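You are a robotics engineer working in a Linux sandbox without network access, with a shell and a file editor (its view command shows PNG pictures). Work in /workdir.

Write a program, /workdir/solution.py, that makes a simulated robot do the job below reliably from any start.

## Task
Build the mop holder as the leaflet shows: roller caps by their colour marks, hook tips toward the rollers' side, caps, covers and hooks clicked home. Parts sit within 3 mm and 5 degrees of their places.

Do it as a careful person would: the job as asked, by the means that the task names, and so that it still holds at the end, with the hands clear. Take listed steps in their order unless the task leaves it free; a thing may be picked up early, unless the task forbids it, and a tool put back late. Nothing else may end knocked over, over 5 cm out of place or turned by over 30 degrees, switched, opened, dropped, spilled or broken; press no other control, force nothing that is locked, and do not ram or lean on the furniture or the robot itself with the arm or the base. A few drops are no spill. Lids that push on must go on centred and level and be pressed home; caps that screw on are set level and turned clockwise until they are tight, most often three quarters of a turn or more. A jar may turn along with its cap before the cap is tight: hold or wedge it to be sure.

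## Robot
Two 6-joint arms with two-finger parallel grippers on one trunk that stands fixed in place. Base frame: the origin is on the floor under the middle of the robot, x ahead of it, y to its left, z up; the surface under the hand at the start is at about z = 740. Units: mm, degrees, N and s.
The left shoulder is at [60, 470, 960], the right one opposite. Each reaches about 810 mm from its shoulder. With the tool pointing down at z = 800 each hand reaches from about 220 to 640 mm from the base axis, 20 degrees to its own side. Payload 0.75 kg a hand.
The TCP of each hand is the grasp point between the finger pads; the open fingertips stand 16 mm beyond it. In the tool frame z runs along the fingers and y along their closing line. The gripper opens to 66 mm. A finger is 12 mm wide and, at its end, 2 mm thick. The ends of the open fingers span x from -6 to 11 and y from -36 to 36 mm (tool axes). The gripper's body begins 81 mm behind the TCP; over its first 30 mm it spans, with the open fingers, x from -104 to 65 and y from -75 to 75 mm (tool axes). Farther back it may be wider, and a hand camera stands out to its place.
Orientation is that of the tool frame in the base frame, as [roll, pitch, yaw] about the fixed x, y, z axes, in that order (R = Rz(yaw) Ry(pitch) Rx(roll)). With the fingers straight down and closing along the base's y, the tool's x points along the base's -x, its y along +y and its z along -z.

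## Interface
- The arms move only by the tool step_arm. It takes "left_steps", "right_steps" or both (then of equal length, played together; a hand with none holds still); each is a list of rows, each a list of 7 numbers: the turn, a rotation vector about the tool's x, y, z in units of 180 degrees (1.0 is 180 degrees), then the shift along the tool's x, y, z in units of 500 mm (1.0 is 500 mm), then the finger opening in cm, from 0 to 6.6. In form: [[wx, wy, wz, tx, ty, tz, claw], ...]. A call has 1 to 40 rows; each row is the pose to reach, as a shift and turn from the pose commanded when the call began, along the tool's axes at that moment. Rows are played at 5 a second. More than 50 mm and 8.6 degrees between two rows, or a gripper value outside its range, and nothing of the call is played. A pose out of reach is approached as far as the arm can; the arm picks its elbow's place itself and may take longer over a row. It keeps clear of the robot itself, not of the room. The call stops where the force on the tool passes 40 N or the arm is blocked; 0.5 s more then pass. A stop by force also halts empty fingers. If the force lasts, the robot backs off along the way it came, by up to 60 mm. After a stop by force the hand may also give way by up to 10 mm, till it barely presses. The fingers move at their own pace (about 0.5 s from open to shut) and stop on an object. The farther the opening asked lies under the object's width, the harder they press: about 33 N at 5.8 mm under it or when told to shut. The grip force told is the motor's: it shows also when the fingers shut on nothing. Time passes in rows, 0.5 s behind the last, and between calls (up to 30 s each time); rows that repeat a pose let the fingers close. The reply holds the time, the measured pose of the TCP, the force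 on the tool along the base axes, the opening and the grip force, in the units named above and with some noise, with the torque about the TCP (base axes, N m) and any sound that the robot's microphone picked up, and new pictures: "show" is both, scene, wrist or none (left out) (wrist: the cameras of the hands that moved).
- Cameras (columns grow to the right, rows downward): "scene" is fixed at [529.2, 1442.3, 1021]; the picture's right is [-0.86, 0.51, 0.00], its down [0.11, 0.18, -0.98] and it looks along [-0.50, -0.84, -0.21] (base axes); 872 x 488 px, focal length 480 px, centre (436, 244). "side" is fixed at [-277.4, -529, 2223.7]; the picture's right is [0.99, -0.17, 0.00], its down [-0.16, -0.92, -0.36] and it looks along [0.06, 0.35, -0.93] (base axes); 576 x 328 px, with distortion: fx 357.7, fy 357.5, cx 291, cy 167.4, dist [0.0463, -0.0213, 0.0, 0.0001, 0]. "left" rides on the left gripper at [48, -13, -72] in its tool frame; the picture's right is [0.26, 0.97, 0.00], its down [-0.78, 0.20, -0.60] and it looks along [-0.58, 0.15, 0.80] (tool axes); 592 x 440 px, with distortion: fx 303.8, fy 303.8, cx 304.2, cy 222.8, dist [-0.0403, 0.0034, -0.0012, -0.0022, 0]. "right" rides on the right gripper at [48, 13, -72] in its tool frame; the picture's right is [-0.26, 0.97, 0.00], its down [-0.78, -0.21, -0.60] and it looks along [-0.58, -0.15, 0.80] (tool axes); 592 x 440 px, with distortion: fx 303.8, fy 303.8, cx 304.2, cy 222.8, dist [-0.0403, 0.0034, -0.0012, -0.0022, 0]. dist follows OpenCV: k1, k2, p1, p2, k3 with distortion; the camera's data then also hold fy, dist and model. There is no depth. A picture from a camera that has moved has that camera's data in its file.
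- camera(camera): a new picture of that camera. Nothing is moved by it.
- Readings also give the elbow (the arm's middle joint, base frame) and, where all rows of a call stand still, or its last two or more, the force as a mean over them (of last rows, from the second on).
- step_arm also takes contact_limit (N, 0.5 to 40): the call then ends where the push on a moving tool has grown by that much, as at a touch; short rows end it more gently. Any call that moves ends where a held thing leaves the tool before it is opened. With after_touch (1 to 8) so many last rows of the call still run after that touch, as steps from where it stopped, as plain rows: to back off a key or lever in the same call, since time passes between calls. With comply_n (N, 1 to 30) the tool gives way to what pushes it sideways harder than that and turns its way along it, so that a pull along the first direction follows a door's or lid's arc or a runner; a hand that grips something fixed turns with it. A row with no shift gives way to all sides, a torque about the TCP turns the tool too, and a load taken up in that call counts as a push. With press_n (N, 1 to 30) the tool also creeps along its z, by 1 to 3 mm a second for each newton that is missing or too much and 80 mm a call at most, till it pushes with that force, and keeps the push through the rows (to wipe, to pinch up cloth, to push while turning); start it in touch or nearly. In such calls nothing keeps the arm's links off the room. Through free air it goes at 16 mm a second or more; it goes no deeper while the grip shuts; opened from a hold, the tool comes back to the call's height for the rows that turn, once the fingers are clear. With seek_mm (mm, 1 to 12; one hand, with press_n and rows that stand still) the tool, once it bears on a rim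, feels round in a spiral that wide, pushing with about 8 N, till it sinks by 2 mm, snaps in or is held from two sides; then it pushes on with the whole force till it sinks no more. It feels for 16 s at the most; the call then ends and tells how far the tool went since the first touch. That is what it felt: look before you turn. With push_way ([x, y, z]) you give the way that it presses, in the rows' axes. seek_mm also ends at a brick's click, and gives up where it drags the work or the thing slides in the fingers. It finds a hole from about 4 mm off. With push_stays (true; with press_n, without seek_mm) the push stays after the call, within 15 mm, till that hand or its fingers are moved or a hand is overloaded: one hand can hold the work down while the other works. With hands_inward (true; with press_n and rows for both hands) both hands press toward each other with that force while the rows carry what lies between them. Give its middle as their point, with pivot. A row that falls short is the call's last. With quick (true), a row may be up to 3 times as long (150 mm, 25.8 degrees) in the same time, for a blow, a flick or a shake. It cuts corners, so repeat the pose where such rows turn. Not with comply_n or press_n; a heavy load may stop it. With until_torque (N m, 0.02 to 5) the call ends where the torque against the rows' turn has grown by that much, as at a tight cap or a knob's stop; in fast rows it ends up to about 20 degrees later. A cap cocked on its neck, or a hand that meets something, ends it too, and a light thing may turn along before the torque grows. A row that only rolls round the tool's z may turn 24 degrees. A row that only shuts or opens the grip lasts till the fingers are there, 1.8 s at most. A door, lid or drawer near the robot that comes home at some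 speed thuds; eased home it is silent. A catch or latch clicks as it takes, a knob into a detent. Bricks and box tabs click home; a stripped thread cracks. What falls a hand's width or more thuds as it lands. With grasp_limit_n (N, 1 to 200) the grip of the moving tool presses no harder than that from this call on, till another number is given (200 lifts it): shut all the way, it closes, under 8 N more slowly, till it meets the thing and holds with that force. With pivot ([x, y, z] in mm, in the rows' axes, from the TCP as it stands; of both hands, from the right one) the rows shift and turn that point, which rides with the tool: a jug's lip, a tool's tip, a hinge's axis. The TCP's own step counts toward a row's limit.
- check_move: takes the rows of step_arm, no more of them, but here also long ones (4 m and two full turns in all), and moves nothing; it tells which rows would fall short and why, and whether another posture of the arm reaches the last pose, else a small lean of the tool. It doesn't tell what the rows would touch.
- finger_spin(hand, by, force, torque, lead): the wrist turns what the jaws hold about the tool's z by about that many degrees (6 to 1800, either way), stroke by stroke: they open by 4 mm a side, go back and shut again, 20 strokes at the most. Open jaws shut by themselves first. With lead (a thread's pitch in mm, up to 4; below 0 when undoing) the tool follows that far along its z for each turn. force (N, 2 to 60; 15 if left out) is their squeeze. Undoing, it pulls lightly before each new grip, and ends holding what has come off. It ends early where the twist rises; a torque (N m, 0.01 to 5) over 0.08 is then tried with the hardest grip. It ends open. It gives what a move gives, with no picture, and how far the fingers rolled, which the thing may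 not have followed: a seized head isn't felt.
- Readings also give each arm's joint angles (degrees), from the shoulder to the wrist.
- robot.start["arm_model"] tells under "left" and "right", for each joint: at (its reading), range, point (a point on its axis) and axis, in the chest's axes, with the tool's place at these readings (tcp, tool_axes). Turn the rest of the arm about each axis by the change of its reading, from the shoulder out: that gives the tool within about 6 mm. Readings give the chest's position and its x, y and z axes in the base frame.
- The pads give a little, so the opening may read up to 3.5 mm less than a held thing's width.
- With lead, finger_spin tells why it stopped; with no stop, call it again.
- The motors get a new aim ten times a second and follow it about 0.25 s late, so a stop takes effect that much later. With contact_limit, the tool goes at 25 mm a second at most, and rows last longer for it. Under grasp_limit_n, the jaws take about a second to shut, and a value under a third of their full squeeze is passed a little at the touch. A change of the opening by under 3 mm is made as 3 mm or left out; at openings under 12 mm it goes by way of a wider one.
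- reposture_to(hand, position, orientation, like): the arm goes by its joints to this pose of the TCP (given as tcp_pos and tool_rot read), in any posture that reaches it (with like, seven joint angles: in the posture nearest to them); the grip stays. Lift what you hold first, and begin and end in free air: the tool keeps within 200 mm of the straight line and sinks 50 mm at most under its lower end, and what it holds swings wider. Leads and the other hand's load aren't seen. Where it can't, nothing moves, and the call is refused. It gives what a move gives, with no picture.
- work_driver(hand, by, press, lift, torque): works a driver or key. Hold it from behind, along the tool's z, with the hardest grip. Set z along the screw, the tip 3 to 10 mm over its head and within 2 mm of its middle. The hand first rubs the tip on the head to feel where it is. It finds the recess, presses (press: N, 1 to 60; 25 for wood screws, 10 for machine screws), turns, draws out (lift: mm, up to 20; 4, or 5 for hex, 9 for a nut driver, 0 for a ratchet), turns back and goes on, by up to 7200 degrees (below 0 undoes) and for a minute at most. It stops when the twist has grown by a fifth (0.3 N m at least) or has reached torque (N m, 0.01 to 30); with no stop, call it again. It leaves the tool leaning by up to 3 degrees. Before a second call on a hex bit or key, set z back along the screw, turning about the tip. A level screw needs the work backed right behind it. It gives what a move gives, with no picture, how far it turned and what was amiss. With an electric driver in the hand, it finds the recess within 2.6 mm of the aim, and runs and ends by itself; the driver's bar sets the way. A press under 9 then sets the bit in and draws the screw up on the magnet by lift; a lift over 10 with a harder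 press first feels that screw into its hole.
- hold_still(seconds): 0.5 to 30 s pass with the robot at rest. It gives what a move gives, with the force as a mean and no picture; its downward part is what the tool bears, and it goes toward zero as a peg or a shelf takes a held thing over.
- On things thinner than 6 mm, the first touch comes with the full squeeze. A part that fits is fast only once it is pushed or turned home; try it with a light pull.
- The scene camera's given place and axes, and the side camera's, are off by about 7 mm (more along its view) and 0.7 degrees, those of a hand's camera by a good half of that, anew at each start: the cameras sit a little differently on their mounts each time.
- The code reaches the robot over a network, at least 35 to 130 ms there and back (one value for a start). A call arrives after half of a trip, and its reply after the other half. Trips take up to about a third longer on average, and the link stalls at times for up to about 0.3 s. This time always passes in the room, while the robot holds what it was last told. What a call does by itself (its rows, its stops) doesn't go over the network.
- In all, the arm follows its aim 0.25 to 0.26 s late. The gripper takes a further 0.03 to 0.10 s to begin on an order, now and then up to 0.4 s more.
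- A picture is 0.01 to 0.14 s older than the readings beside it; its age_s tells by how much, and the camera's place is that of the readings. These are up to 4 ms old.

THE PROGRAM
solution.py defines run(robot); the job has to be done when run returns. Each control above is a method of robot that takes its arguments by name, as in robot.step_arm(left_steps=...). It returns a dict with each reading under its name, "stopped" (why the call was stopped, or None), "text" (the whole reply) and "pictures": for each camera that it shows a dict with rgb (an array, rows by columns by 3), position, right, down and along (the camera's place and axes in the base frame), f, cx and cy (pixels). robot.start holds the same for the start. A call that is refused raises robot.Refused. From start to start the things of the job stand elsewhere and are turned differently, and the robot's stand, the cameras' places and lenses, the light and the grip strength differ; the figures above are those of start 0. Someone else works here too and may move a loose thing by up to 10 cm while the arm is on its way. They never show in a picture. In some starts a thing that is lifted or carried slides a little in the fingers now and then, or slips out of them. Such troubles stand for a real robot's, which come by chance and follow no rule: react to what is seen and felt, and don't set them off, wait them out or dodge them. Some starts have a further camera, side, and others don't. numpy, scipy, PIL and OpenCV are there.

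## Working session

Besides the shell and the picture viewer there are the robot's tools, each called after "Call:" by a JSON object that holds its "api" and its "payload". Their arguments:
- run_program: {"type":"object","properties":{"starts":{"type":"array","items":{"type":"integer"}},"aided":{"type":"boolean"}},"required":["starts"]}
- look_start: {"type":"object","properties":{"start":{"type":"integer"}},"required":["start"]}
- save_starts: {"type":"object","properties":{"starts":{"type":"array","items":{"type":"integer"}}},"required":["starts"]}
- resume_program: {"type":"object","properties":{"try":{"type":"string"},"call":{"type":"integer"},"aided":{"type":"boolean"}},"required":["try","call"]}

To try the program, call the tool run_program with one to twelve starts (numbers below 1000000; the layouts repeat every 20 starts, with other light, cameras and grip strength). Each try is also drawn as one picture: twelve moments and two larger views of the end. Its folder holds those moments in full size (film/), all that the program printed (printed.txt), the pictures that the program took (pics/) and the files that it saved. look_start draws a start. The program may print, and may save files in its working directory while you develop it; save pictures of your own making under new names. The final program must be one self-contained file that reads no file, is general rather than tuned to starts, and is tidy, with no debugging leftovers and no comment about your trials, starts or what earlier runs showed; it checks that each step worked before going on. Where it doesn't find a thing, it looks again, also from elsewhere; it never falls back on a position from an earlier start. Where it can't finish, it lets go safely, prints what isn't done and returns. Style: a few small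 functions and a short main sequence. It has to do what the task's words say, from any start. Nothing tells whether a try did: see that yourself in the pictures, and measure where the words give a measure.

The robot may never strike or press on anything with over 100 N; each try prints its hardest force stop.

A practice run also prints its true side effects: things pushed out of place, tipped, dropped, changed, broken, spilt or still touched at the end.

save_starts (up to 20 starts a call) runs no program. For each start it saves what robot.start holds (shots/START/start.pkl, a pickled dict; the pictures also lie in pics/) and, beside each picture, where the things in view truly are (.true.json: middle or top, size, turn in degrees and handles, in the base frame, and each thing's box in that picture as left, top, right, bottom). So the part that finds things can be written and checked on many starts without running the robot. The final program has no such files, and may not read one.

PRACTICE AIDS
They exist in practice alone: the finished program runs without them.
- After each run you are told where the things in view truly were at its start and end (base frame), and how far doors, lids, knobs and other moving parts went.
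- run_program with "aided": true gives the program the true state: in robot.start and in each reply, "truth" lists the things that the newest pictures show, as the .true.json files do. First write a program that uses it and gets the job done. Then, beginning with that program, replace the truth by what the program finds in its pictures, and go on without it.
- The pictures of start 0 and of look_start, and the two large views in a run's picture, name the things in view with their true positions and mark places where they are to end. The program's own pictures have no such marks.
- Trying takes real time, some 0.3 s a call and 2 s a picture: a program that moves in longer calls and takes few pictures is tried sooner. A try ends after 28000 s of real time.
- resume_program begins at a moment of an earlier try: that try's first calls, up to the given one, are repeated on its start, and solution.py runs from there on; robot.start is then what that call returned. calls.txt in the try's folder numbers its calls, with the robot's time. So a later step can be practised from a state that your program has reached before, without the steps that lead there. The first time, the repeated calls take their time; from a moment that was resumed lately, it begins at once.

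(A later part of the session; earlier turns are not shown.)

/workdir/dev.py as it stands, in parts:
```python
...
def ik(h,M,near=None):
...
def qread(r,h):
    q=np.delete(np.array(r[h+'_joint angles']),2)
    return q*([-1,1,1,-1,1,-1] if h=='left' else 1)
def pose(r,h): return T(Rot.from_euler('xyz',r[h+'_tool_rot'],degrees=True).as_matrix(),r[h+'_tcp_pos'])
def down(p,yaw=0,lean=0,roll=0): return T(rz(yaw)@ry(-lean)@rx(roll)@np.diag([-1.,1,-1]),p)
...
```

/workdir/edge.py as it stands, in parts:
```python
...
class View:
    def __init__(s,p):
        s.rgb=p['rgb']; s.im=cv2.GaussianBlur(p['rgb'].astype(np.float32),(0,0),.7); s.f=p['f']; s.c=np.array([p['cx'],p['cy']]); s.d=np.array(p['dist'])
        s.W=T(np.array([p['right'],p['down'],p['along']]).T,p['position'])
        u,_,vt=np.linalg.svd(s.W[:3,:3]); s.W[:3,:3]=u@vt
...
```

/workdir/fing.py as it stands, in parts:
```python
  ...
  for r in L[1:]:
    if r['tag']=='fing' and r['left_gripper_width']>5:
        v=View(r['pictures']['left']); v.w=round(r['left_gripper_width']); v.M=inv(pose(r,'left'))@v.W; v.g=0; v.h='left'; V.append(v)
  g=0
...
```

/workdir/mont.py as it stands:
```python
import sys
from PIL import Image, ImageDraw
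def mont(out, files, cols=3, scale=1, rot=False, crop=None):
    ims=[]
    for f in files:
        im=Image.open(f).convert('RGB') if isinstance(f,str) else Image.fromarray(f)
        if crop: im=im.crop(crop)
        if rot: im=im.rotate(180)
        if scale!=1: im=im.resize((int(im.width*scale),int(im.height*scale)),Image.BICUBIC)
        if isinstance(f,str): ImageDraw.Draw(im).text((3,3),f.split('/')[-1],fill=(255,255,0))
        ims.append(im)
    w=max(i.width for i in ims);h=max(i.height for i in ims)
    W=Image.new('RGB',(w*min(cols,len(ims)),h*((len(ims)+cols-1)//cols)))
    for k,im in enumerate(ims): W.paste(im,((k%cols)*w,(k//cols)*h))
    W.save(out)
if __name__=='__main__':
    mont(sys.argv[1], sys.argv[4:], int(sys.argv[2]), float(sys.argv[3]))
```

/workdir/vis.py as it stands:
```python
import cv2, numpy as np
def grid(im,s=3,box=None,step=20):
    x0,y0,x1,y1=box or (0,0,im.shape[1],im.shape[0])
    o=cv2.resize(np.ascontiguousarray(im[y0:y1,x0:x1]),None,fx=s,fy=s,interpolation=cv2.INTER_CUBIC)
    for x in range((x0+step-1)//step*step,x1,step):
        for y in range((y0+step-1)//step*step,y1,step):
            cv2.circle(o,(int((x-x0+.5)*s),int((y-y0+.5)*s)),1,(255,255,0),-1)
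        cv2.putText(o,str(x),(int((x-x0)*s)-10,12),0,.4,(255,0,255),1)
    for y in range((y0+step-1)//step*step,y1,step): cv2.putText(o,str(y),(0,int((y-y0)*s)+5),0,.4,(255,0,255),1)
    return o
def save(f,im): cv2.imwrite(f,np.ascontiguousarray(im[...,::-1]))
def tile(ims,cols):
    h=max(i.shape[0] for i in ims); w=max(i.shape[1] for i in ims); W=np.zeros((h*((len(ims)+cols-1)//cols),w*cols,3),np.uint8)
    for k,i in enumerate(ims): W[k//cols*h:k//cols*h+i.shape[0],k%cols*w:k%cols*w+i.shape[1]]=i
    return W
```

Call:
{"api": "run_program", "payload": {"starts": [1], "aided": true}}

```text
start 1: the program ran to its end; ended at 83 s after 80 calls; force stops 0; side effects: none; picture: runs/007_start1/film.png
truly, at the start (base frame, mm): mop holder plate middle [548.0, 14.0, 763.0], turned -100.0 degrees; rubber roller middle [319.0, 407.0, 756.0], turned 63.0 degrees; rubber roller middle [340.0, 350.0, 756.0], turned 97.0 degrees; rubber roller middle [346.0, 301.0, 756.0], turned 97.0 degrees; rubber roller middle [422.0, 408.0, 756.0], turned 103.0 degrees; rubber roller middle [400.0, 358.0, 756.0], turned 97.0 degrees; rubber roller middle [406.0, 308.0, 756.0], turned 97.0 degrees; spirit level middle [535.0, -268.0, 751.0], turned -19.0 degrees; red roller cap middle [533.0, 424.0, 752.0], turned 97.0 degrees; red roller cap middle [473.0, 417.0, 752.0], turned 97.0 degrees; blue roller cap middle [511.0, 330.0, 752.0], turned -149.0 degrees; blue roller cap middle [466.0, 306.0, 752.0], turned 162.0 degrees; green roller cap middle [566.0, 383.0, 752.0], turned -136.0 degrees; green roller cap middle [482.0, 381.0, 752.0], turned -160.0 degrees; cloth hook middle [330.0, -292.0, 766.0], turned -82.0 degrees; cloth hook middle [333.0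, -372.0, 766.0], turned -98.0 degrees
truly, at the end (base frame, mm): mop holder plate middle [548.0, 14.0, 763.0], turned -100.0 degrees; rubber roller middle [319.0, 407.0, 756.0], turned 63.0 degrees; rubber roller middle [340.0, 350.0, 756.0], turned 97.0 degrees; rubber roller middle [346.0, 301.0, 756.0], turned 97.0 degrees; rubber roller middle [422.0, 408.0, 756.0], turned 103.0 degrees; rubber roller middle [400.0, 358.0, 756.0], turned 97.0 degrees; rubber roller middle [406.0, 308.0, 756.0], turned 97.0 degrees; spirit level middle [535.0, -268.0, 751.0], turned -19.0 degrees; red roller cap middle [533.0, 424.0, 752.0], turned 97.0 degrees; red roller cap middle [473.0, 417.0, 752.0], turned 97.0 degrees; blue roller cap middle [511.0, 330.0, 752.0], turned -149.0 degrees; blue roller cap middle [466.0, 306.0, 752.0], turned 162.0 degrees; green roller cap middle [566.0, 383.0, 752.0], turned -136.0 degrees; green roller cap middle [482.0, 381.0, 752.0], turned -160.0 degrees; cloth hook middle [330.0, -292.0, 766.0], turned -82.0 degrees; cloth hook middle [333.0, -372.0, 766.0], turned -98.0 degrees
time 47.402599811553955
```

```bash
cd /workdir; python3 - <<'E'
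from dev import *
import glob
L=pickle.load(open(sorted(glob.glob('runs/*/log.pkl'))[-1],'rb'))
f=lambda v:' '.join('%5.2f'%x for x in v)
for r in L[1:]:
    print('%-6s %5.1f'%(r['tag'],r['clock']),f(pose(r,'right')[:3,3]-r['cmd'][:3,3]),'|',f(ik('right',pose(r,'right'))-ik('right',r['cmd'])),'|',' '.join('%.1f'%x for x in qread(r,'right')[:3]))
E
```

```text
sync     1.4 -1.50  0.20 -2.30 |  0.13  0.22  0.08  0.03  0.12  0.33 | 47.6 31.7 69.2
         2.4 -0.70  1.00 -0.10 |  0.13  0.36 -0.60  0.03  0.65  0.22 | 47.5 33.3 71.8
0.002    3.3 -0.70  0.90 -0.60 |  0.12  0.37 -0.52  0.03  0.57  0.21 | 47.5 33.4 71.8
0.002    4.1 -0.70  0.80 -0.80 |  0.11  0.37 -0.48  0.03  0.52  0.20 | 47.5 33.4 71.9
0.002    4.9 -0.70  0.69 -1.10 |  0.09  0.44 -0.54  0.06  0.61  0.17 | 47.5 33.4 71.9
0.002    5.7 -0.90  0.29 -1.30 |  0.08  0.36 -0.36  0.06  0.51  0.16 | 47.5 33.4 71.9
0.002    6.5 -1.00  0.19 -1.60 |  0.08  0.35 -0.28  0.06  0.44  0.26 | 47.5 33.4 71.9
0.002    7.5 -1.00  0.09 -1.80 |  0.06  0.41 -0.36  0.09  0.55  0.23 | 47.5 33.4 72.0
0.002    8.3 -1.00  0.29 -2.00 |  0.07  0.45 -0.39  0.09  0.54  0.25 | 47.5 33.4 72.0
0.002    9.2 -1.00  0.28 -2.20 |  0.07  0.46 -0.37  0.09  0.51  0.25 | 47.5 33.5 72.0
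0.002   10.1 -1.00  0.18 -2.40 |  0.06  0.46 -0.32  0.09  0.46  0.24 | 47.5 33.5 72.0
0.002   10.9 -1.00  0.28 -2.60 |  0.07  0.49 -0.33  0.09  0.44  0.25 | 47.5 33.5 72.0
0.02    11.8 -1.00  0.26 -2.70 |  0.10  0.58 -0.47  0.02  0.62  0.29 | 47.5 33.5 72.0
0.02    12.6 -1.00  0.14 -2.90 |  0.09  0.57 -0.42  0.02  0.57  0.28 | 47.5 33.5 72.0
0.02    13.4 -1.00  0.12 -3.10 |  0.08  0.58 -0.39  0.02  0.54  0.28 | 47.5 33.5 72.0
0.02    14.2 -1.00 -0.20 -3.20 |  0.06  0.54 -0.30  0.02  0.49  0.25 | 47.5 33.5 72.0
0.02    15.1 -1.00 -0.22 -3.30 |  0.06  0.54 -0.28  0.02  0.47  0.25 | 47.5 33.6 72.1
0.02    15.9 -1.00 -0.24 -3.50 |  0.06  0.55 -0.26  0.02  0.44  0.25 | 47.5 33.6 72.1
0.02    16.7 -1.00 -0.36 -3.60 |  0.05  0.54 -0.22  0.02  0.41  0.24 | 47.5 33.6 72.1
0.02    17.5 -1.00 -0.38 -3.70 |  0.03  0.61 -0.32  0.05  0.54  0.22 | 47.5 33.6 72.1
0.02    18.3 -1.10 -0.70 -3.80 |  0.02  0.55 -0.20  0.05  0.47  0.20 | 47.5 33.6 72.1
0.02    19.1 -1.10 -0.82 -4.00 |  0.01  0.54 -0.15  0.05  0.43  0.19 | 47.5 33.6 72.1
0.1     20.0 -1.10 -0.92 -4.10 |  0.00  0.54 -0.12  0.05  0.40  0.19 | 47.5 33.6 72.1
0.1     20.8 -0.90 -0.82 -4.30 |  0.00  0.52 -0.05  0.02  0.26  0.20 | 47.5 33.6 72.1
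0.1     21.6 -0.90 -0.72 -4.30 |  0.01  0.54 -0.08  0.02  0.27  0.20 | 47.5 33.6 72.1
0.1     22.4 -0.90 -0.82 -4.50 |  0.00  0.53 -0.03  0.02  0.23  0.20 | 47.5 33.6 72.2
0.1     23.3 -0.90 -0.92 -4.70 | -0.00  0.53  0.01  0.02  0.19  0.19 | 47.5 33.7 72.2
0.1     24.1 -0.90 -1.12 -4.80 | -0.03  0.57 -0.04  0.05  0.29  0.15 | 47.5 33.7 72.2
0.1     24.9 -1.00 -1.32 -5.00 | -0.04  0.54  0.05  0.05  0.23  0.15 | 47.5 33.7 72.2
0.1     25.8 -1.10 -1.42 -5.20 | -0.04  0.52  0.12  0.05  0.18  0.15 | 47.5 33.7 72.2
0.1     26.6 -1.10 -1.62 -5.30 | -0.05  0.50  0.19  0.05  0.14  0.13 | 47.5 33.7 72.2
0.1     27.4 -1.10 -1.72 -5.50 | -0.06  0.50  0.23  0.05  0.10  0.12 | 47.5 33.7 72.2
0.5     28.2 -1.00 -2.02 -5.90 | -0.09  0.49  0.33  0.05  0.01  0.09 | 47.5 33.7 72.2
0.5     29.0 -1.00 -2.42 -5.90 | -0.12  0.43  0.43  0.05 -0.03  0.06 | 47.5 33.7 72.2
0.5     29.9 -1.00 -2.92 -6.40 | -0.17  0.45  0.49  0.09 -0.02  0.00 | 47.5 33.8 72.2
0.5     30.7 -1.00 -3.12 -6.60 | -0.19  0.43  0.57  0.09 -0.08 -0.01 | 47.5 33.9 72.2
0.5     31.5 -1.00 -3.42 -6.60 | -0.21  0.38  0.65  0.09 -0.11 -0.04 | 47.5 33.9 72.1
0.5     32.4 -0.70 -2.92 -7.30 | -0.19  0.47  0.63  0.06 -0.28 -0.00 | 47.6 34.1 71.9
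0.5     33.2 -0.70 -3.32 -7.40 | -0.23  0.48  0.63  0.09 -0.19 -0.05 | 47.6 34.2 71.8
0.5     34.0 -0.10 -2.92 -6.90 | -0.24  0.53  0.45  0.06 -0.15 -0.05 | 47.6 34.3 71.4
0.5     34.8 -0.10 -3.22 -6.80 | -0.26  0.47  0.52  0.06 -0.17 -0.07 | 47.6 34.4 71.3
0.5     35.6  0.00 -3.62 -6.70 | -0.30  0.42  0.59  0.06 -0.19 -0.11 | 47.6 34.4 71.3
z0.5    36.4  0.00 -3.42 -6.20 | -0.28  0.42  0.49  0.06 -0.09 -0.10 | 47.6 34.4 71.3
z0.5    37.2 -0.20 -3.32 -7.00 | -0.27  0.53  0.46  0.09 -0.07 -0.09 | 47.6 34.5 71.2
z0.5    38.1 -0.10 -3.22 -6.40 | -0.27  0.52  0.35  0.09  0.04 -0.10 | 47.6 34.6 71.2
z0.5    38.9 -0.30 -2.92 -6.00 | -0.23  0.52  0.28  0.09  0.12 -0.06 | 47.7 34.6 71.2
z0.5    39.7 -0.10 -2.72 -6.10 | -0.23  0.59  0.18  0.09  0.15 -0.06 | 47.7 34.7 71.1
z0.5    40.6 -0.20 -2.52 -5.90 | -0.21  0.59  0.13  0.09  0.19 -0.03 | 47.7 34.7 71.1
z0.5    41.4 -0.50 -2.22 -5.60 | -0.16  0.58  0.10  0.09  0.24  0.01 | 47.7 34.8 71.1
z0.5    42.2 -0.40 -2.12 -5.10 | -0.16  0.58 -0.01  0.09  0.34  0.01 | 47.8 34.8 71.1
z0.5    43.0 -0.40 -2.02 -4.70 | -0.15  0.57 -0.07  0.09  0.42  0.02 | 47.8 34.8 71.0
z0.5    43.8  0.00 -1.52 -4.30 | -0.14  0.62 -0.23  0.06  0.43  0.05 | 47.8 34.8 71.1
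z2x4    45.3  0.30 -1.12 -3.60 | -0.15  0.52 -0.20  0.09  0.28  0.03 | 47.8 34.8 71.3
z2x4    46.7  0.30 -0.92 -3.80 | -0.12  0.50 -0.12  0.06  0.13  0.06 | 47.8 35.0 71.4
z2x4    48.1  0.40 -0.72 -3.10 | -0.11  0.50 -0.26  0.06  0.27 -0.03 | 47.8 35.1 71.5
z2x4    49.6  0.20 -0.52 -2.10 | -0.07  0.37 -0.24  0.03  0.28  0.02 | 47.8 35.1 71.6
z2x4    51.0  0.10 -0.72 -2.80 | -0.07  0.38 -0.10  0.03  0.14  0.02 | 47.8 35.2 72.0
z2x4    52.4  0.20 -0.72 -1.90 | -0.08  0.33 -0.21  0.03  0.29  0.01 | 47.8 35.3 72.1
z2x4    53.8  0.40 -0.52 -2.80 | -0.08  0.45 -0.24  0.03  0.20  0.01 | 47.8 35.5 72.3
z2x4    55.2  0.30 -0.32 -3.10 | -0.06  0.49 -0.25  0.03  0.17  0.03 | 47.8 35.7 72.4
z2x4    56.7 -0.30 -1.12 -3.80 | -0.08  0.40  0.05  0.06  0.06 -0.00 | 47.8 35.7 72.8
z2x4    58.1 -0.30 -1.42 -3.30 | -0.12  0.40 -0.04  0.09  0.24 -0.05 | 47.8 35.9 73.0
z0.5x5  59.7 -0.20 -1.22 -3.70 | -0.10  0.40  0.03  0.06  0.07 -0.02 | 47.8 35.9 73.0
z0.5x5  61.4 -0.20 -1.12 -3.70 | -0.09  0.42  0.01  0.06  0.09 -0.01 | 47.8 36.0 73.0
z0.5x5  63.0 -0.10 -1.22 -3.90 | -0.11  0.43  0.02  0.06  0.06 -0.03 | 47.8 36.0 73.1
z0.5x5  64.6  0.00 -1.22 -3.90 | -0.12  0.44 -0.00  0.06  0.07 -0.04 | 47.8 36.0 73.1
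z0.5x5  66.4 -0.10 -1.22 -3.60 | -0.12  0.48 -0.12  0.09  0.25 -0.05 | 47.8 36.1 73.1
z0.5x5  68.0 -0.40 -1.22 -4.20 | -0.08  0.41  0.11  0.06 -0.02 -0.00 | 47.8 36.1 73.3
z0.5x5  69.6 -0.40 -1.32 -4.10 | -0.09  0.39  0.13  0.06 -0.02 -0.01 | 47.8 36.1 73.3
z0.5x5  71.2 -0.20 -1.32 -3.80 | -0.12  0.46 -0.06  0.10  0.20  0.05 | 47.8 36.2 73.3
z0.5x5  72.8 -0.60 -1.62 -4.70 | -0.08  0.52  0.02  0.03  0.18  0.01 | 47.8 36.3 73.3
z0.5x5  74.5 -0.40 -1.42 -4.60 | -0.11  0.48  0.07  0.09  0.05 -0.04 | 47.8 36.3 73.4
cl      75.5  0.10 -0.82 -2.90 | -0.08  0.38 -0.10  0.03  0.13  0.01 | 47.8 36.3 73.4
cl      76.5  0.10 -0.82 -2.10 | -0.07  0.26 -0.05 -0.00  0.10  0.03 | 47.8 36.4 73.5
cl      77.5  0.40 -0.62 -3.00 | -0.09  0.47 -0.23  0.03  0.17 -0.00 | 47.8 36.7 73.7
cl      78.6  0.10 -1.12 -3.90 | -0.13  0.55 -0.20  0.09  0.25 -0.06 | 47.8 37.0 73.7
cl      79.6  0.70 -0.32 -2.60 | -0.09  0.52 -0.41  0.03  0.30 -0.00 | 47.8 37.1 73.7
cl      80.7  0.60 -0.32 -2.20 | -0.09  0.48 -0.42  0.03  0.35  0.00 | 47.8 37.2 73.8
cl      81.7 -0.10 -1.22 -3.70 | -0.11  0.44 -0.04  0.06  0.11 -0.03 | 47.8 37.3 74.4
cl      82.7 -0.20 -1.22 -3.60 | -0.09  0.36  0.09  0.03 -0.04  0.00 | 47.8 37.3 74.7
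```

```bash
cd /workdir
cat > core.py <<'E'
import cv2
import numpy as np
from numpy.linalg import inv, norm
from scipy.spatial.transform import Rotation

# ---------------------------------------------------------------- geometry

TABLE, TRAY_FLOOR, PLATE_TOP = 740.0, 744.0, 752.0


def frame(rot=np.eye(3), pos=(0, 0, 0)):
    m = np.eye(4)
    m[:3, :3], m[:3, 3] = rot, pos
    return m


def shift(x, y, z):
    return frame(pos=(x, y, z))


def turn(axis, degrees):
    c, s = np.cos(np.radians(degrees)), np.sin(np.radians(degrees))
    i, j = (axis + 1) % 3, (axis + 2) % 3
    m = np.eye(4)
    m[i, i], m[i, j], m[j, i], m[j, j] = c, -s, s, c
    return m


def flat(x, y, z, yaw=0.0):
    return shift(x, y, z) @ turn(2, yaw)


def yaw_of(m):
    return np.degrees(np.arctan2(m[1, 0], m[0, 0]))


def wrap(degrees):
    return (degrees + 180) % 360 - 180


def twist(x):
    """The frame for a shift (mm) and a rotation vector (degrees)."""
    return frame(cv2.Rodrigues(np.radians(x[3:]))[0], x[:3])


def untwist(m):
    return np.r_[m[:3, 3], Rotation.from_matrix(m[:3, :3]).as_rotvec(degrees=True)]


def apply(m, points):
    return np.asarray(points, float) @ m[:3, :3].T + m[:3, 3]


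def spread(*sigmas):
    return np.diag(np.square(sigmas, dtype=float))


# ---------------------------------------------------------------- shapes
# A shape is a list of convex solids, each a look and its corner points.

LOOKS = dict(white=(.33, .34, .33), dark=(-.33, -.34, -.33), red=(1, -.5, -.5), green=(-.7, 1, -.3),
             blue=(-.8, -.2, 1), lime=(.4, .6, -1))


def lathe(u, v, *rings):
    a = np.linspace(0, 2 * np.pi, 28, endpoint=False)
    return np.vstack([np.c_[u + r * np.cos(a), v + r * np.sin(a), np.full(len(a), z)] for r, z in rings])


def block(u, v, *layers):
    return np.array([(u + i * a / 2, v + j * b / 2, z) for a, b, z in layers for i in (-1, 1) for j in (-1, 1)])


def moved(m, shape):
    return [(look, apply(m, points)) for look, points in shape]


AXLES = [(u, 12) for u in (-140, -90, -25, 25, 90, 140)]
STUDS = [(u, -28) for u in (-172.5, -57.5, 57.5, 172.5)]
BOSSES = [(-205, 12), (205, 12)]
CRADLE = (57.5, 24)
MARKS = dict(red=(-115, -28), blue=(0, -28), green=(115, -28))
PLATE = ([(colour, block(*at, (36, 8, .1))) for colour, at in MARKS.items()]
         + [('white', block(0, 41.15, (390, 2, .1)))]
         + [('white', lathe(*at, (5.05, 0), (5.05, 23.9), (4.6, 24.4))) for at in AXLES]
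         + [('white', lathe(*at, (3.55, 24.4), (3.55, 32.3), (2.85, 33))) for at in AXLES]
         + [('white', block(*at, (9.7, 9.7, 0), (9.7, 9.7, 9.5), (8.7, 8.7, 10))) for at in STUDS]
         + [('white', lathe(*at, (6, 0), (6, 7), (5.5, 7.5))) for at in BOSSES]
         + [('dark', block(CRADLE[0] + u, CRADLE[1] + v, (a, b, 0), (a, b, 4))) for s in (-1, 1)
            for u, v, a, b in ((17.6 * s, 0, 2, 17.2), (14 * s, 7.6, 9, 2), (14 * s, -7.6, 9, 2))])

PAD_X, TIP_Z = 3.7, 17.0
FINGER = np.array([(8.7, .1, 17.1), (-1.3, .1, 17.1), (8.7, 1.9, 17.1), (-1.3, 1.9, 17.1),
                   (20, 4.4, -30), (-17.5, 4.4, -30), (18.3, 21.7, -30), (-17.5, 21.7, -30)])
KNUCKLE = np.array([(x, y, z) for x, z in ((19, -30), (33, -42), (36, -55), (-20, -30), (-20, -50))
                    for y in (3, 22)])


def fingers(opening, solid=FINGER):
    return [('dark', (solid + [0, opening / 2, 0]) * [1, side, 1]) for side in (-1, 1)]


# ---------------------------------------------------------------- pictures

class View:
    """One picture of a hand's camera."""

    def __init__(self, picture):
        self.rgb = picture['rgb']
        self.smooth = cv2.GaussianBlur(self.rgb.astype(np.float32), (0, 0), .7)
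        self.f, self.centre = picture['f'], np.array([picture['cx'], picture['cy']])
        self.dist = np.array(picture.get('dist', np.zeros(5)))
        self.size = np.array(self.rgb.shape[1::-1])
        self.hidden = np.zeros(self.rgb.shape[:2], bool)

    def pixels(self, n):
        x, y = n[..., 0], n[..., 1]
        k1, k2, p1, p2 = self.dist[:4]
        r = x * x + y * y
        k = 1 + k1 * r + k2 * r * r
        return np.stack([x * k + 2 * p1 * x * y + p2 * (r + 2 * x * x),
                         y * k + p1 * (r + 2 * y * y) + 2 * p2 * x * y], -1) * self.f + self.centre

    def project(self, points):
        return self.pixels(np.clip(points[..., :2] / np.maximum(points[..., 2:], 1), -2.5, 2.5))

    def ray(self, uv):
        n = aim = (np.asarray(uv, float) - self.centre) / self.f
        for _ in range(5):
            n = n + aim - (self.pixels(n) - self.centre) / self.f
        return np.concatenate([n, np.ones_like(n[..., :1])], -1)

    def cover(self, pose, shape, margin=0):
        """The pixels that a shape takes up, given its pose in the camera's frame."""
        mask = np.zeros(self.hidden.shape, np.uint8)
        for _, points in shape:
            rim = self.rim(pose, points, 8)
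            if rim is not None and len(rim[0]) > 2:
                polygon = [np.round(rim[1]).astype(np.int32)]
                cv2.fillPoly(mask, polygon, 1)
                if margin:
                    cv2.polylines(mask, polygon, True, 1, 2 * margin)
        return mask > 0

    def rim(self, pose, points, step):
        """Samples of a convex solid's outline: its points, their pixels and outward normals."""
        seen = apply(pose, points)
        if seen[:, 2].min() < 3:
            return None
        n = seen[:, :2] / seen[:, 2:]
        if (n.min(0) > (1.15, .85)).any() or (n.max(0) < (-1.15, -.85)).any():
            return None
        a = cv2.convexHull(n.astype(np.float32), returnPoints=False)[:, 0]
        b = np.roll(a, -1)
        edge = n[b] - n[a]
        length = norm(edge, axis=1) + 1e-9
        ends = np.r_[0, np.cumsum(length)]
        s = np.arange(step / 2, ends[-1] * self.f, step) / self.f
        k = np.searchsorted(ends, s) - 1
        t = ((s - ends[k]) / length[k])[:, None]
        a, b = a[k], b[k]
        w = t / seen[b, 2:] / (t / seen[b, 2:] + (1 - t) / seen[a, 2:])
        return (points[a] * (1 - w) + points[b] * w, self.pixels(np.clip(n[a] + edge[k] * t, -1.3, 1.3)),
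                edge[k, ::-1] * [1, -1] / length[k, None])

    def outline(self, pose, shape, hidden, step=4):
        """The outline samples of a shape that can be seen, with the colour weights of their edges."""
        rims = [(look, rim) for look, points in shape
                if (rim := self.rim(pose, points, step)) is not None and len(rim[0]) > 2]
        out = [(np.zeros((0, 3)), np.zeros((0, 2)), np.zeros((0, 2)), np.zeros((0, 3)))]
        owners = np.zeros(hidden.shape, np.uint8)
        polygons = [[np.round(rim[1]).astype(np.int32)] for _, rim in rims]
        for order in (1, -1):
            pass
        first, last = owners, owners.copy()
        for k in range(len(rims)):
            cv2.fillPoly(last, polygons[k], k + 1)
            cv2.fillPoly(first, polygons[-1 - k], len(rims) - k)
        for k, (look, (points, uv, normal)) in enumerate(rims):
            if look is None:
                continue
            ok = (uv > 3).all(1) & (uv < self.size - 4).all(1)
            for reach in (0, 2):
                x, y = np.clip(np.round(uv + reach * normal).astype(int), 0, self.size - 1).T
                ok &= ~hidden[y, x] & ((last[y, x] == 0) | (last[y, x] == k + 1) & (first[y, x] == k + 1))
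            out.append((points[ok], uv[ok], normal[ok], np.tile(LOOKS[look], (ok.sum(), 1))))
        return [np.concatenate(column) for column in zip(*out)]

    def edges(self, uv, normal, weights, reach):
        """For each sample, how far outward the best edge lies and how strong it is."""
        s = np.arange(-reach - 1, reach + 1.01, .5)
        at = (uv[:, None] + normal[:, None] * s[None, :, None]).astype(np.float32)
        line = cv2.remap(self.smooth, at[..., 0], at[..., 1], cv2.INTER_LINEAR, borderMode=cv2.BORDER_REPLICATE)
        line = np.einsum('ijk,ik->ij', line, weights)
        fall, s = line[:, :-2] - line[:, 2:], s[1:-1]
        k = np.argmax((fall * np.exp(-.5 * (s / reach) ** 2))[:, 1:-1], 1) + 1
        a, b, c = (fall[np.arange(len(k)), k + i] for i in (-1, 0, 1))
        return s[k] + .5 * np.clip(.5 * (a - c) / np.minimum(a - 2 * b + c, -1e-3), -1, 1), b

    def fit(self, pose, shape, cov, reaches=(12, 8, 5, 3, 2), hidden=None, step=4):
        """Draws a shape's outline onto the picture's edges, from a pose known as well as cov says."""
        hidden = self.hidden if hidden is None else hidden
        fit, prior = Fit(pose), inv(cov)
        for reach in reaches:
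            points, uv, normal, weights = self.outline(fit.pose, shape, hidden, step)
            if len(uv) < 8:
                return Fit(pose)
            gap, strength = self.edges(uv, normal, weights, reach)
            seen = apply(fit.pose, points)
            slope = np.c_[normal, -(normal * seen[:, :2]).sum(1) / seen[:, 2]] * self.f / seen[:, 2:]
            slope = slope @ fit.pose[:3, :3]
            jac = np.c_[slope, np.radians(np.cross(points, slope))]
            so_far, x = untwist(inv(pose) @ fit.pose), np.zeros(6)
            for width in reach * np.array([1, .7, .5, .35, .3, .3]):
                trust = np.clip(strength / 5, 0, 1) ** 2 / (1 + ((gap - jac @ x) / width) ** 2) ** 2
                fit.info = jac.T @ (jac * trust[:, None])
                x = np.linalg.solve(fit.info + prior, jac.T @ (trust * gap) - prior @ so_far)
            fit.pose = fit.pose @ twist(x)
            good = (strength > 2.5) & (abs(gap - jac @ x) < 1.2)
            fit.hits, fit.share = good.sum(), good.mean()
            fit.dbg = (uv, normal, gap - jac @ x, strength, good)
        return fit


class Fit:
    """A fitted pose, the information on it, and the number and share of outline samples that met an edge."""

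    def __init__(self, pose):
        self.pose, self.info, self.hits, self.share = pose, np.zeros((6, 6)), 0, 0.0


# ---------------------------------------------------------------- kinematics

SHOULDERS = dict(left=np.array([60, 470, 960.]), right=np.array([60, -470, 960.]))
JOINT_AXES = (2, 1, 1, 2, 1, 2)
LINKS = [shift(0, 0, 0), shift(59.5, 0, 300), shift(0, 0, 200), shift(0, 0, 100), shift(0, 0, 199.8), shift(0, 0, 0)]


def forward(side, q):
    m = shift(*SHOULDERS[side])
    for axis, angle, link in zip(JOINT_AXES, q, LINKS):
        m = m @ turn(axis, angle) @ link
    return m


def inverse(side, m):
    wrist = m[:3, 3] - 199.8 * m[:3, 2] - SHOULDERS[side]
    upper, crank = np.hypot(59.5, 300), np.arctan2(59.5, 300)
    bend = np.arccos(np.clip((wrist @ wrist - upper ** 2 - 300 ** 2) / (600 * upper), -1, 1))
    lift = np.arctan2(norm(wrist[:2]), wrist[2]) - np.arctan2(300 * np.sin(bend), upper + 300 * np.cos(bend))
    q = np.degrees([np.arctan2(wrist[1], wrist[0]), lift - crank, bend + crank])
    w = (turn(2, q[0]) @ turn(1, q[1] + q[2]))[:3, :3].T @ m[:3, :3]
    return np.r_[q, np.degrees([np.arctan2(w[1, 2], w[0, 2]), np.arccos(np.clip(w[2, 2], -1, 1)),
                                np.arctan2(w[2, 1], -w[2, 0])])]


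def hand_at(point, yaw, lean=0.0):
    """The hand's pose with the middle of its fingertips at a point; it leans toward the heading yaw."""
    return flat(*point, yaw) @ turn(1, 180 - lean) @ shift(-PAD_X, 0, -TIP_Z)


def dead_band(q):
    """How far each joint rests beyond its command after a rising and after a falling move."""
    reach = 306 * np.sin(np.radians(q[1] + 11.2)) + 300 * np.sin(np.radians(q[1] + q[2]))
    return (np.array([-.15, reach / 1150, -.15, -.15, -.15, -.2]),
            np.array([.15, .63 + reach / 240, .55, .15, .25, .2]))


def between(a, b, step=20):
    """Poses along the straight way from a to b, without a."""
    way = untwist(inv(a) @ b)
    n = int(max(norm(way[:3]) / step, norm(way[3:]) / 7)) + 1
    return [a @ twist(way * k / n) for k in range(1, n + 1)]


class Arm:
    """One arm, moved in true coordinates: its joint errors, camera mount and friction are allowed for."""

    ERRORS = [1, 1, 1, 2, 2, 2] + [.2, .2, .2, .5, .5, .3] + [.7, .7, .7, .3, .3, .3] + [2]

    def __init__(self, robot, side):
        self.robot, self.side, self.claw = robot, side, 66.0
        self.errors = np.zeros(len(self.ERRORS))
        self.note(robot.start)
        self.command, self.bias = self.read.copy(), np.zeros(6)
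        picture = robot.start['pictures'][side]
        given = frame(np.c_[picture['right'], picture['down'], picture['along']], picture['position'])
        self.mount = twist(untwist(inv(self.read) @ given))

    def note(self, reply):
        self.reply, self.width = reply, reply[self.side + '_gripper_width']
        rot = Rotation.from_euler('xyz', reply[self.side + '_tool_rot'], degrees=True)
        self.read = frame(rot.as_matrix(), reply[self.side + '_tcp_pos'])
        self.q = inverse(self.side, self.read)

    def joint_errors(self, q, errors):
        return errors[:6] + errors[6:12] * np.sin(np.radians(q - [0, 35, 80, 0, 60, 0]))

    def pose(self, q=None, errors=None):
        """Where the hand truly is at these joint readings."""
        q, errors = self.q if q is None else q, self.errors if errors is None else errors
        return shift(0, 0, errors[18]) @ forward(self.side, q + self.joint_errors(q, errors)) @ twist(errors[12:18])

    def joints(self, pose):
        """The joint readings at which the hand truly has this pose."""
        true = inverse(self.side, shift(0, 0, -self.errors[18]) @ pose @ inv(twist(self.errors[12:18])))
        return true - self.joint_errors(true - self.errors[:6], self.errors)

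    def play(self, commands, claw=None, **options):
        """Sends commanded poses as rows, forty to a call."""
        self.claw = self.claw if claw is None else float(np.clip(claw, 0, 66))
        poses = []
        for command in commands:
            poses += between((poses or [self.command])[-1], command, 46)
        for k in range(0, len(poses), 40):
            steps = [untwist(inv(self.command) @ pose) for pose in poses[k:k + 40]]
            rows = [[*(s[3:] / 180), *(s[:3] / 500), self.claw / 10] for s in steps]
            self.note(self.robot.step_arm(**{self.side + '_steps': rows}, **options))
            self.command = poses[k:k + 40][-1]
            if self.reply['stopped']:
                self.command, self.bias = self.read.copy(), np.zeros(6)
                return False
        return True

    def follow(self, path, claw=None, **options):
        """Leads the joints along a path of readings, each commanded to the edge of its dead band."""
        commands, last, sense = [], self.q, np.zeros(6)
        lag = self.q - inverse(self.side, self.command) - self.bias
        for q in path:
            rising, falling = dead_band(q)
            moves = abs(q - last) > .015
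            sense = np.where(moves, np.sign(q - last), sense)
            lag = np.where(sense > 0, rising, np.where(sense < 0, falling, lag))
            commands.append(forward(self.side, q - lag - self.bias))
            last = np.where(moves, q, last)
        before = self.q
        if not self.play(commands, claw, **options):
            return False
        went = (sense != 0) & (abs(self.q - before) > .15)
        self.bias = self.bias + went * .5 * (self.q - path[-1])
        return True

    def glide(self, goal, step=20, claw=None, **options):
        """Moves the hand along a straight line."""
        return self.follow([self.joints(pose) for pose in between(self.pose(), goal, step)], claw, **options)

    def swing(self, goal, claw=None):
        """Moves the hand by its joints, for long ways through free air."""
        end = self.joints(goal)
        way = end - self.q
        n = int(max(norm(goal[:3, 3] - self.pose()[:3, 3]) / 38, norm(way[3:] - [0, 0, way[0]]) / 6.5, 1)) + 1
        return self.follow([self.q + way * k / n for k in range(1, n + 1)] + [end], claw)

    def settle(self, goal, side=.4, height=1.5, angle=.8, point=(PAD_X, 0, TIP_Z), tries=8):
        """Corrects the hand till the given point of it and its attitude are within these limits."""
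        def miss(q):
            pose = self.pose(q)
            rot = Rotation.from_matrix(goal[:3, :3] @ pose[:3, :3].T).as_rotvec(degrees=True)
            return np.r_[apply(goal, point) - apply(pose, point), rot] / [side, side, height, angle, angle, angle]
        for n in range(tries):
            e = miss(self.q)
            if max(norm(e[:2]), abs(e[2]), norm(e[3:])) < 1:
                self.n = n
                return True
            jac = np.array([(e - miss(self.q + .01 * unit)) / .01 for unit in np.eye(6)]).T
            step = np.linalg.solve(jac.T @ jac + np.diag([3, 3, 1, .1, .1, .1]) * min(1, 4 / norm(e) ** 2), jac.T @ e)
            self.follow([self.q + step])
        self.n = tries
        return False

    def grip(self, opening):
        self.play([self.command] * 2, opening)
        return self.width

    def look(self):
        reply = self.robot.camera(camera=self.side)
        self.last_camera_reply = reply
        return self.view(reply['pictures'][self.side])

    def view(self, picture):
        view = View(picture)
        view.q, view.arm, view.opening = self.q, self, self.width
        view.hidden = view.cover(inv(self.mount), fingers(self.width) + fingers(self.width, KNUCKLE), 4)
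        return view

    def camera(self, view, errors=None):
        return self.pose(view.q, errors) @ self.mount

    def find_mount(self, view):
        """Finds the camera's place on the hand from the outline of the open fingertips."""
        hand = inv(self.mount)
        far = np.ones(view.hidden.shape, np.uint8)
        for tip in view.project(apply(hand, [(PAD_X, y * view.opening / 2, TIP_Z) for y in (-1, 1)])):
            cv2.circle(far, tuple(tip.astype(int)), 120, 0, -1)
        fit = view.fit(hand, fingers(view.opening), spread(5, 5, 5, .15, .15, .15),
                       (36, 36, 28, 20, 14, 9, 6, 4, 3, 2), far > 0, 3)
        self.mount_fit = fit
        if fit.share > .75:
            self.mount = inv(fit.pose)
        return fit.share > .75


class Bench:
    """What is known of the plate's place and, from every sight of it, of both arms' errors."""

    def __init__(self, robot):
        self.arms = [Arm(robot, side) for side in SHOULDERS]
        self.state = np.zeros(2 * len(Arm.ERRORS) + 3)
        self.cov = spread(*Arm.ERRORS, *Arm.ERRORS, 50, 50, 10)
        self.placed = []

    def plate(self, state=None):
        x, y, yaw = (self.state if state is None else state)[-3:]
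        return flat(x, y, PLATE_TOP, yaw)

    def errors_of(self, arm, state):
        return np.split(state[:-3], 2)[self.arms.index(arm)]

    def doubt_plate(self, mm, place=None):
        if place is not None:
            self.state[-3:] = place
        self.cov[-3:, -3:] += spread(mm, mm, mm / 4)

    def fit_plate(self, view, state, reaches, hidden=None):
        def expected(s):
            return inv(view.arm.camera(view, self.errors_of(view.arm, s))) @ self.plate(s)
        pose = expected(state)
        jac = np.array([untwist(inv(pose) @ expected(state + .01 * unit)) / .01 for unit in np.eye(len(state))]).T
        cov = jac @ self.cov @ jac.T + spread(.3, .3, .3, .08, .08, .08)
        fit = view.fit(pose, PLATE + self.placed, cov, reaches, hidden)
        gain = self.cov @ jac.T @ inv(cov)
        fit.innov = untwist(inv(pose) @ fit.pose)
        fit.state = state + gain @ fit.innov
        fit.cov = self.cov - gain @ (cov - inv(inv(cov) + fit.info / 2)) @ gain.T
        return fit

    def accept(self, fit):
        self.state, self.cov = fit.state, (fit.cov + fit.cov.T) / 2
        for arm in self.arms:
            arm.errors = self.errors_of(arm, self.state)
E
python3 - <<'E'
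s=open('/workdir/core.py').read()
s=s.replace("        for order in (1, -1):\n            pass\n","")
open('/workdir/core.py','w').write(s)
E
cat > dbg.py <<'E'
import pickle, time, numpy as np, cv2
from vis import *
np.set_printoptions(precision=2,suppress=True,linewidth=170)
class Rec:
    """wraps the robot and records every call"""
    def __init__(s,robot): s.r=robot; s.start=robot.start; s.Refused=robot.Refused; s.log=[robot.start]
    def __getattr__(s,n):
        def f(**kw):
            r=getattr(s.r,n)(**kw); r['call']=(n,kw); s.log.append(r); return r
        return f
def drawfit(v,fit,s=2,box=None,o=None):
    if o is None: o=cv2.resize(v.rgb,None,fx=s,fy=s,interpolation=cv2.INTER_CUBIC)
    if hasattr(fit,'dbg'):
        for p,g in zip(fit.dbg[0],fit.dbg[4]): cv2.circle(o,tuple(np.round((p+.5)*s-.5).astype(int)),1,(255,255,0) if g else (255,0,255),-1)
    if box: o=o[box[1]*s:box[3]*s,box[0]*s:box[2]*s]
    return o
def pack(v):
    return dict(rgb=v.rgb,f=v.f,cx=v.centre[0],cy=v.centre[1],dist=v.dist,q=v.q,side=v.arm.side,opening=v.opening,mount=v.arm.mount.copy(),cam=v.arm.camera(v))
E
cat > solution.py <<'E'
import sys; sys.path.insert(0,'/workdir')
from core import *
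from dbg import *
def run(robot):
    robot=Rec(robot); B=Bench(robot); L,R=B.arms; shots=[]
    tr=robot.start['truth']; P=tr[0]; B.doubt_plate(0,[*P['centre'][:2],P['yaw']]); px,py=P['centre'][:2]
    for a in (L,R):
        print(a.find_mount(a.view(robot.start['pictures'][a.side])),a.mount_fit.share,a.mount[:3,3])
    L.swing(hand_at((300,380,950),0))
    def shot(a,p,yaw,lean,tag,st=False):
        g=hand_at(p,yaw,lean); a.swing(g); e=(a.pose()@inv(g))
        e0=a.pose()[:3,3]-g[:3,3]
        if st: ok=a.settle(g); print('  settle',ok,a.n,e0,a.pose()[:3,3]-g[:3,3],a.bias)
        v=a.look()
        if tag=='plate':
            f=B.fit_plate(v,B.state,(30,24,18,12,8,5,3,2,2)); print(a.side,f.hits,'%.2f'%f.share,f.innov,B.plate(f.state)[:2,3],f.state[-1])
            if f.share>.6: B.accept(f)
        shots.append((tag,pack(v))); return v
    for k,(a,sg) in enumerate(((R,-1),(L,1))):
        for p,yaw,lean in (((400,py+sg*60,900),0,-15),((380,py+sg*140,850),-sg*40,10),((430,py+sg*120,830),sg*40,-5),((400,py+sg*160,840),-sg*80,15),((440,py+sg*140,830),0,0),((440,py+sg*140,830),sg*90,0)):
            shot(a,(p[0]+px-427,p[1],p[2]),yaw,lean,'plate',True)
        print(a.errors)
        if a is R:
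            print(a.last_camera_reply.keys())
            hs=np.array([t['centre'] for t in tr if 'hook' in t['name']]); c=hs.mean(0); lv=[t['centre'] for t in tr if 'level' in t['name']][0]
            shot(a,(c[0]+40,c[1],900),0,-20,'survey'); shot(a,(c[0]+150,c[1],900),0,-20,'survey')
            for h in hs:
                for yaw,lean in ((0,0),(90,0),(-70,0),(0,-20),(-120,15),(130,15)):
                    d=turn(2,yaw)[:3,0]; shot(a,(h[0]+10*d[0],h[1]+10*d[1],810),yaw,lean,'hook')
            for yaw in (0,90,-90):
                shot(a,(c[0]+175,c[1],790),yaw,0,'cover')
            for yaw in (0,90,-60):
                shot(a,(lv[0],lv[1],780),yaw,0,'level')
            a.swing(hand_at((300,-380,950),0))
        else:
            for n in (5,9):
                h=tr[n]['centre']
                for yaw,lean in ((0,0),(-90,0),(0,20)): shot(a,(h[0],h[1],785),yaw,lean,'roller' if n==5 else 'cap')
    pickle.dump((robot.log,shots,B.state),open('log.pkl','wb'))
E
python3 -c "
from core import *
q=np.array([30,20,80,10,50,-120.]); print(inverse('left',forward('left',q))); print(hand_at((0,0,0),0,10).round(2))"
```

```text
[  30.   20.   80.   10.   50. -120.]
[[-0.98  0.    0.17  0.69]
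 [ 0.    1.    0.    0.  ]
 [-0.17  0.   -0.98 17.38]
 [ 0.    0.    0.    1.  ]]
```

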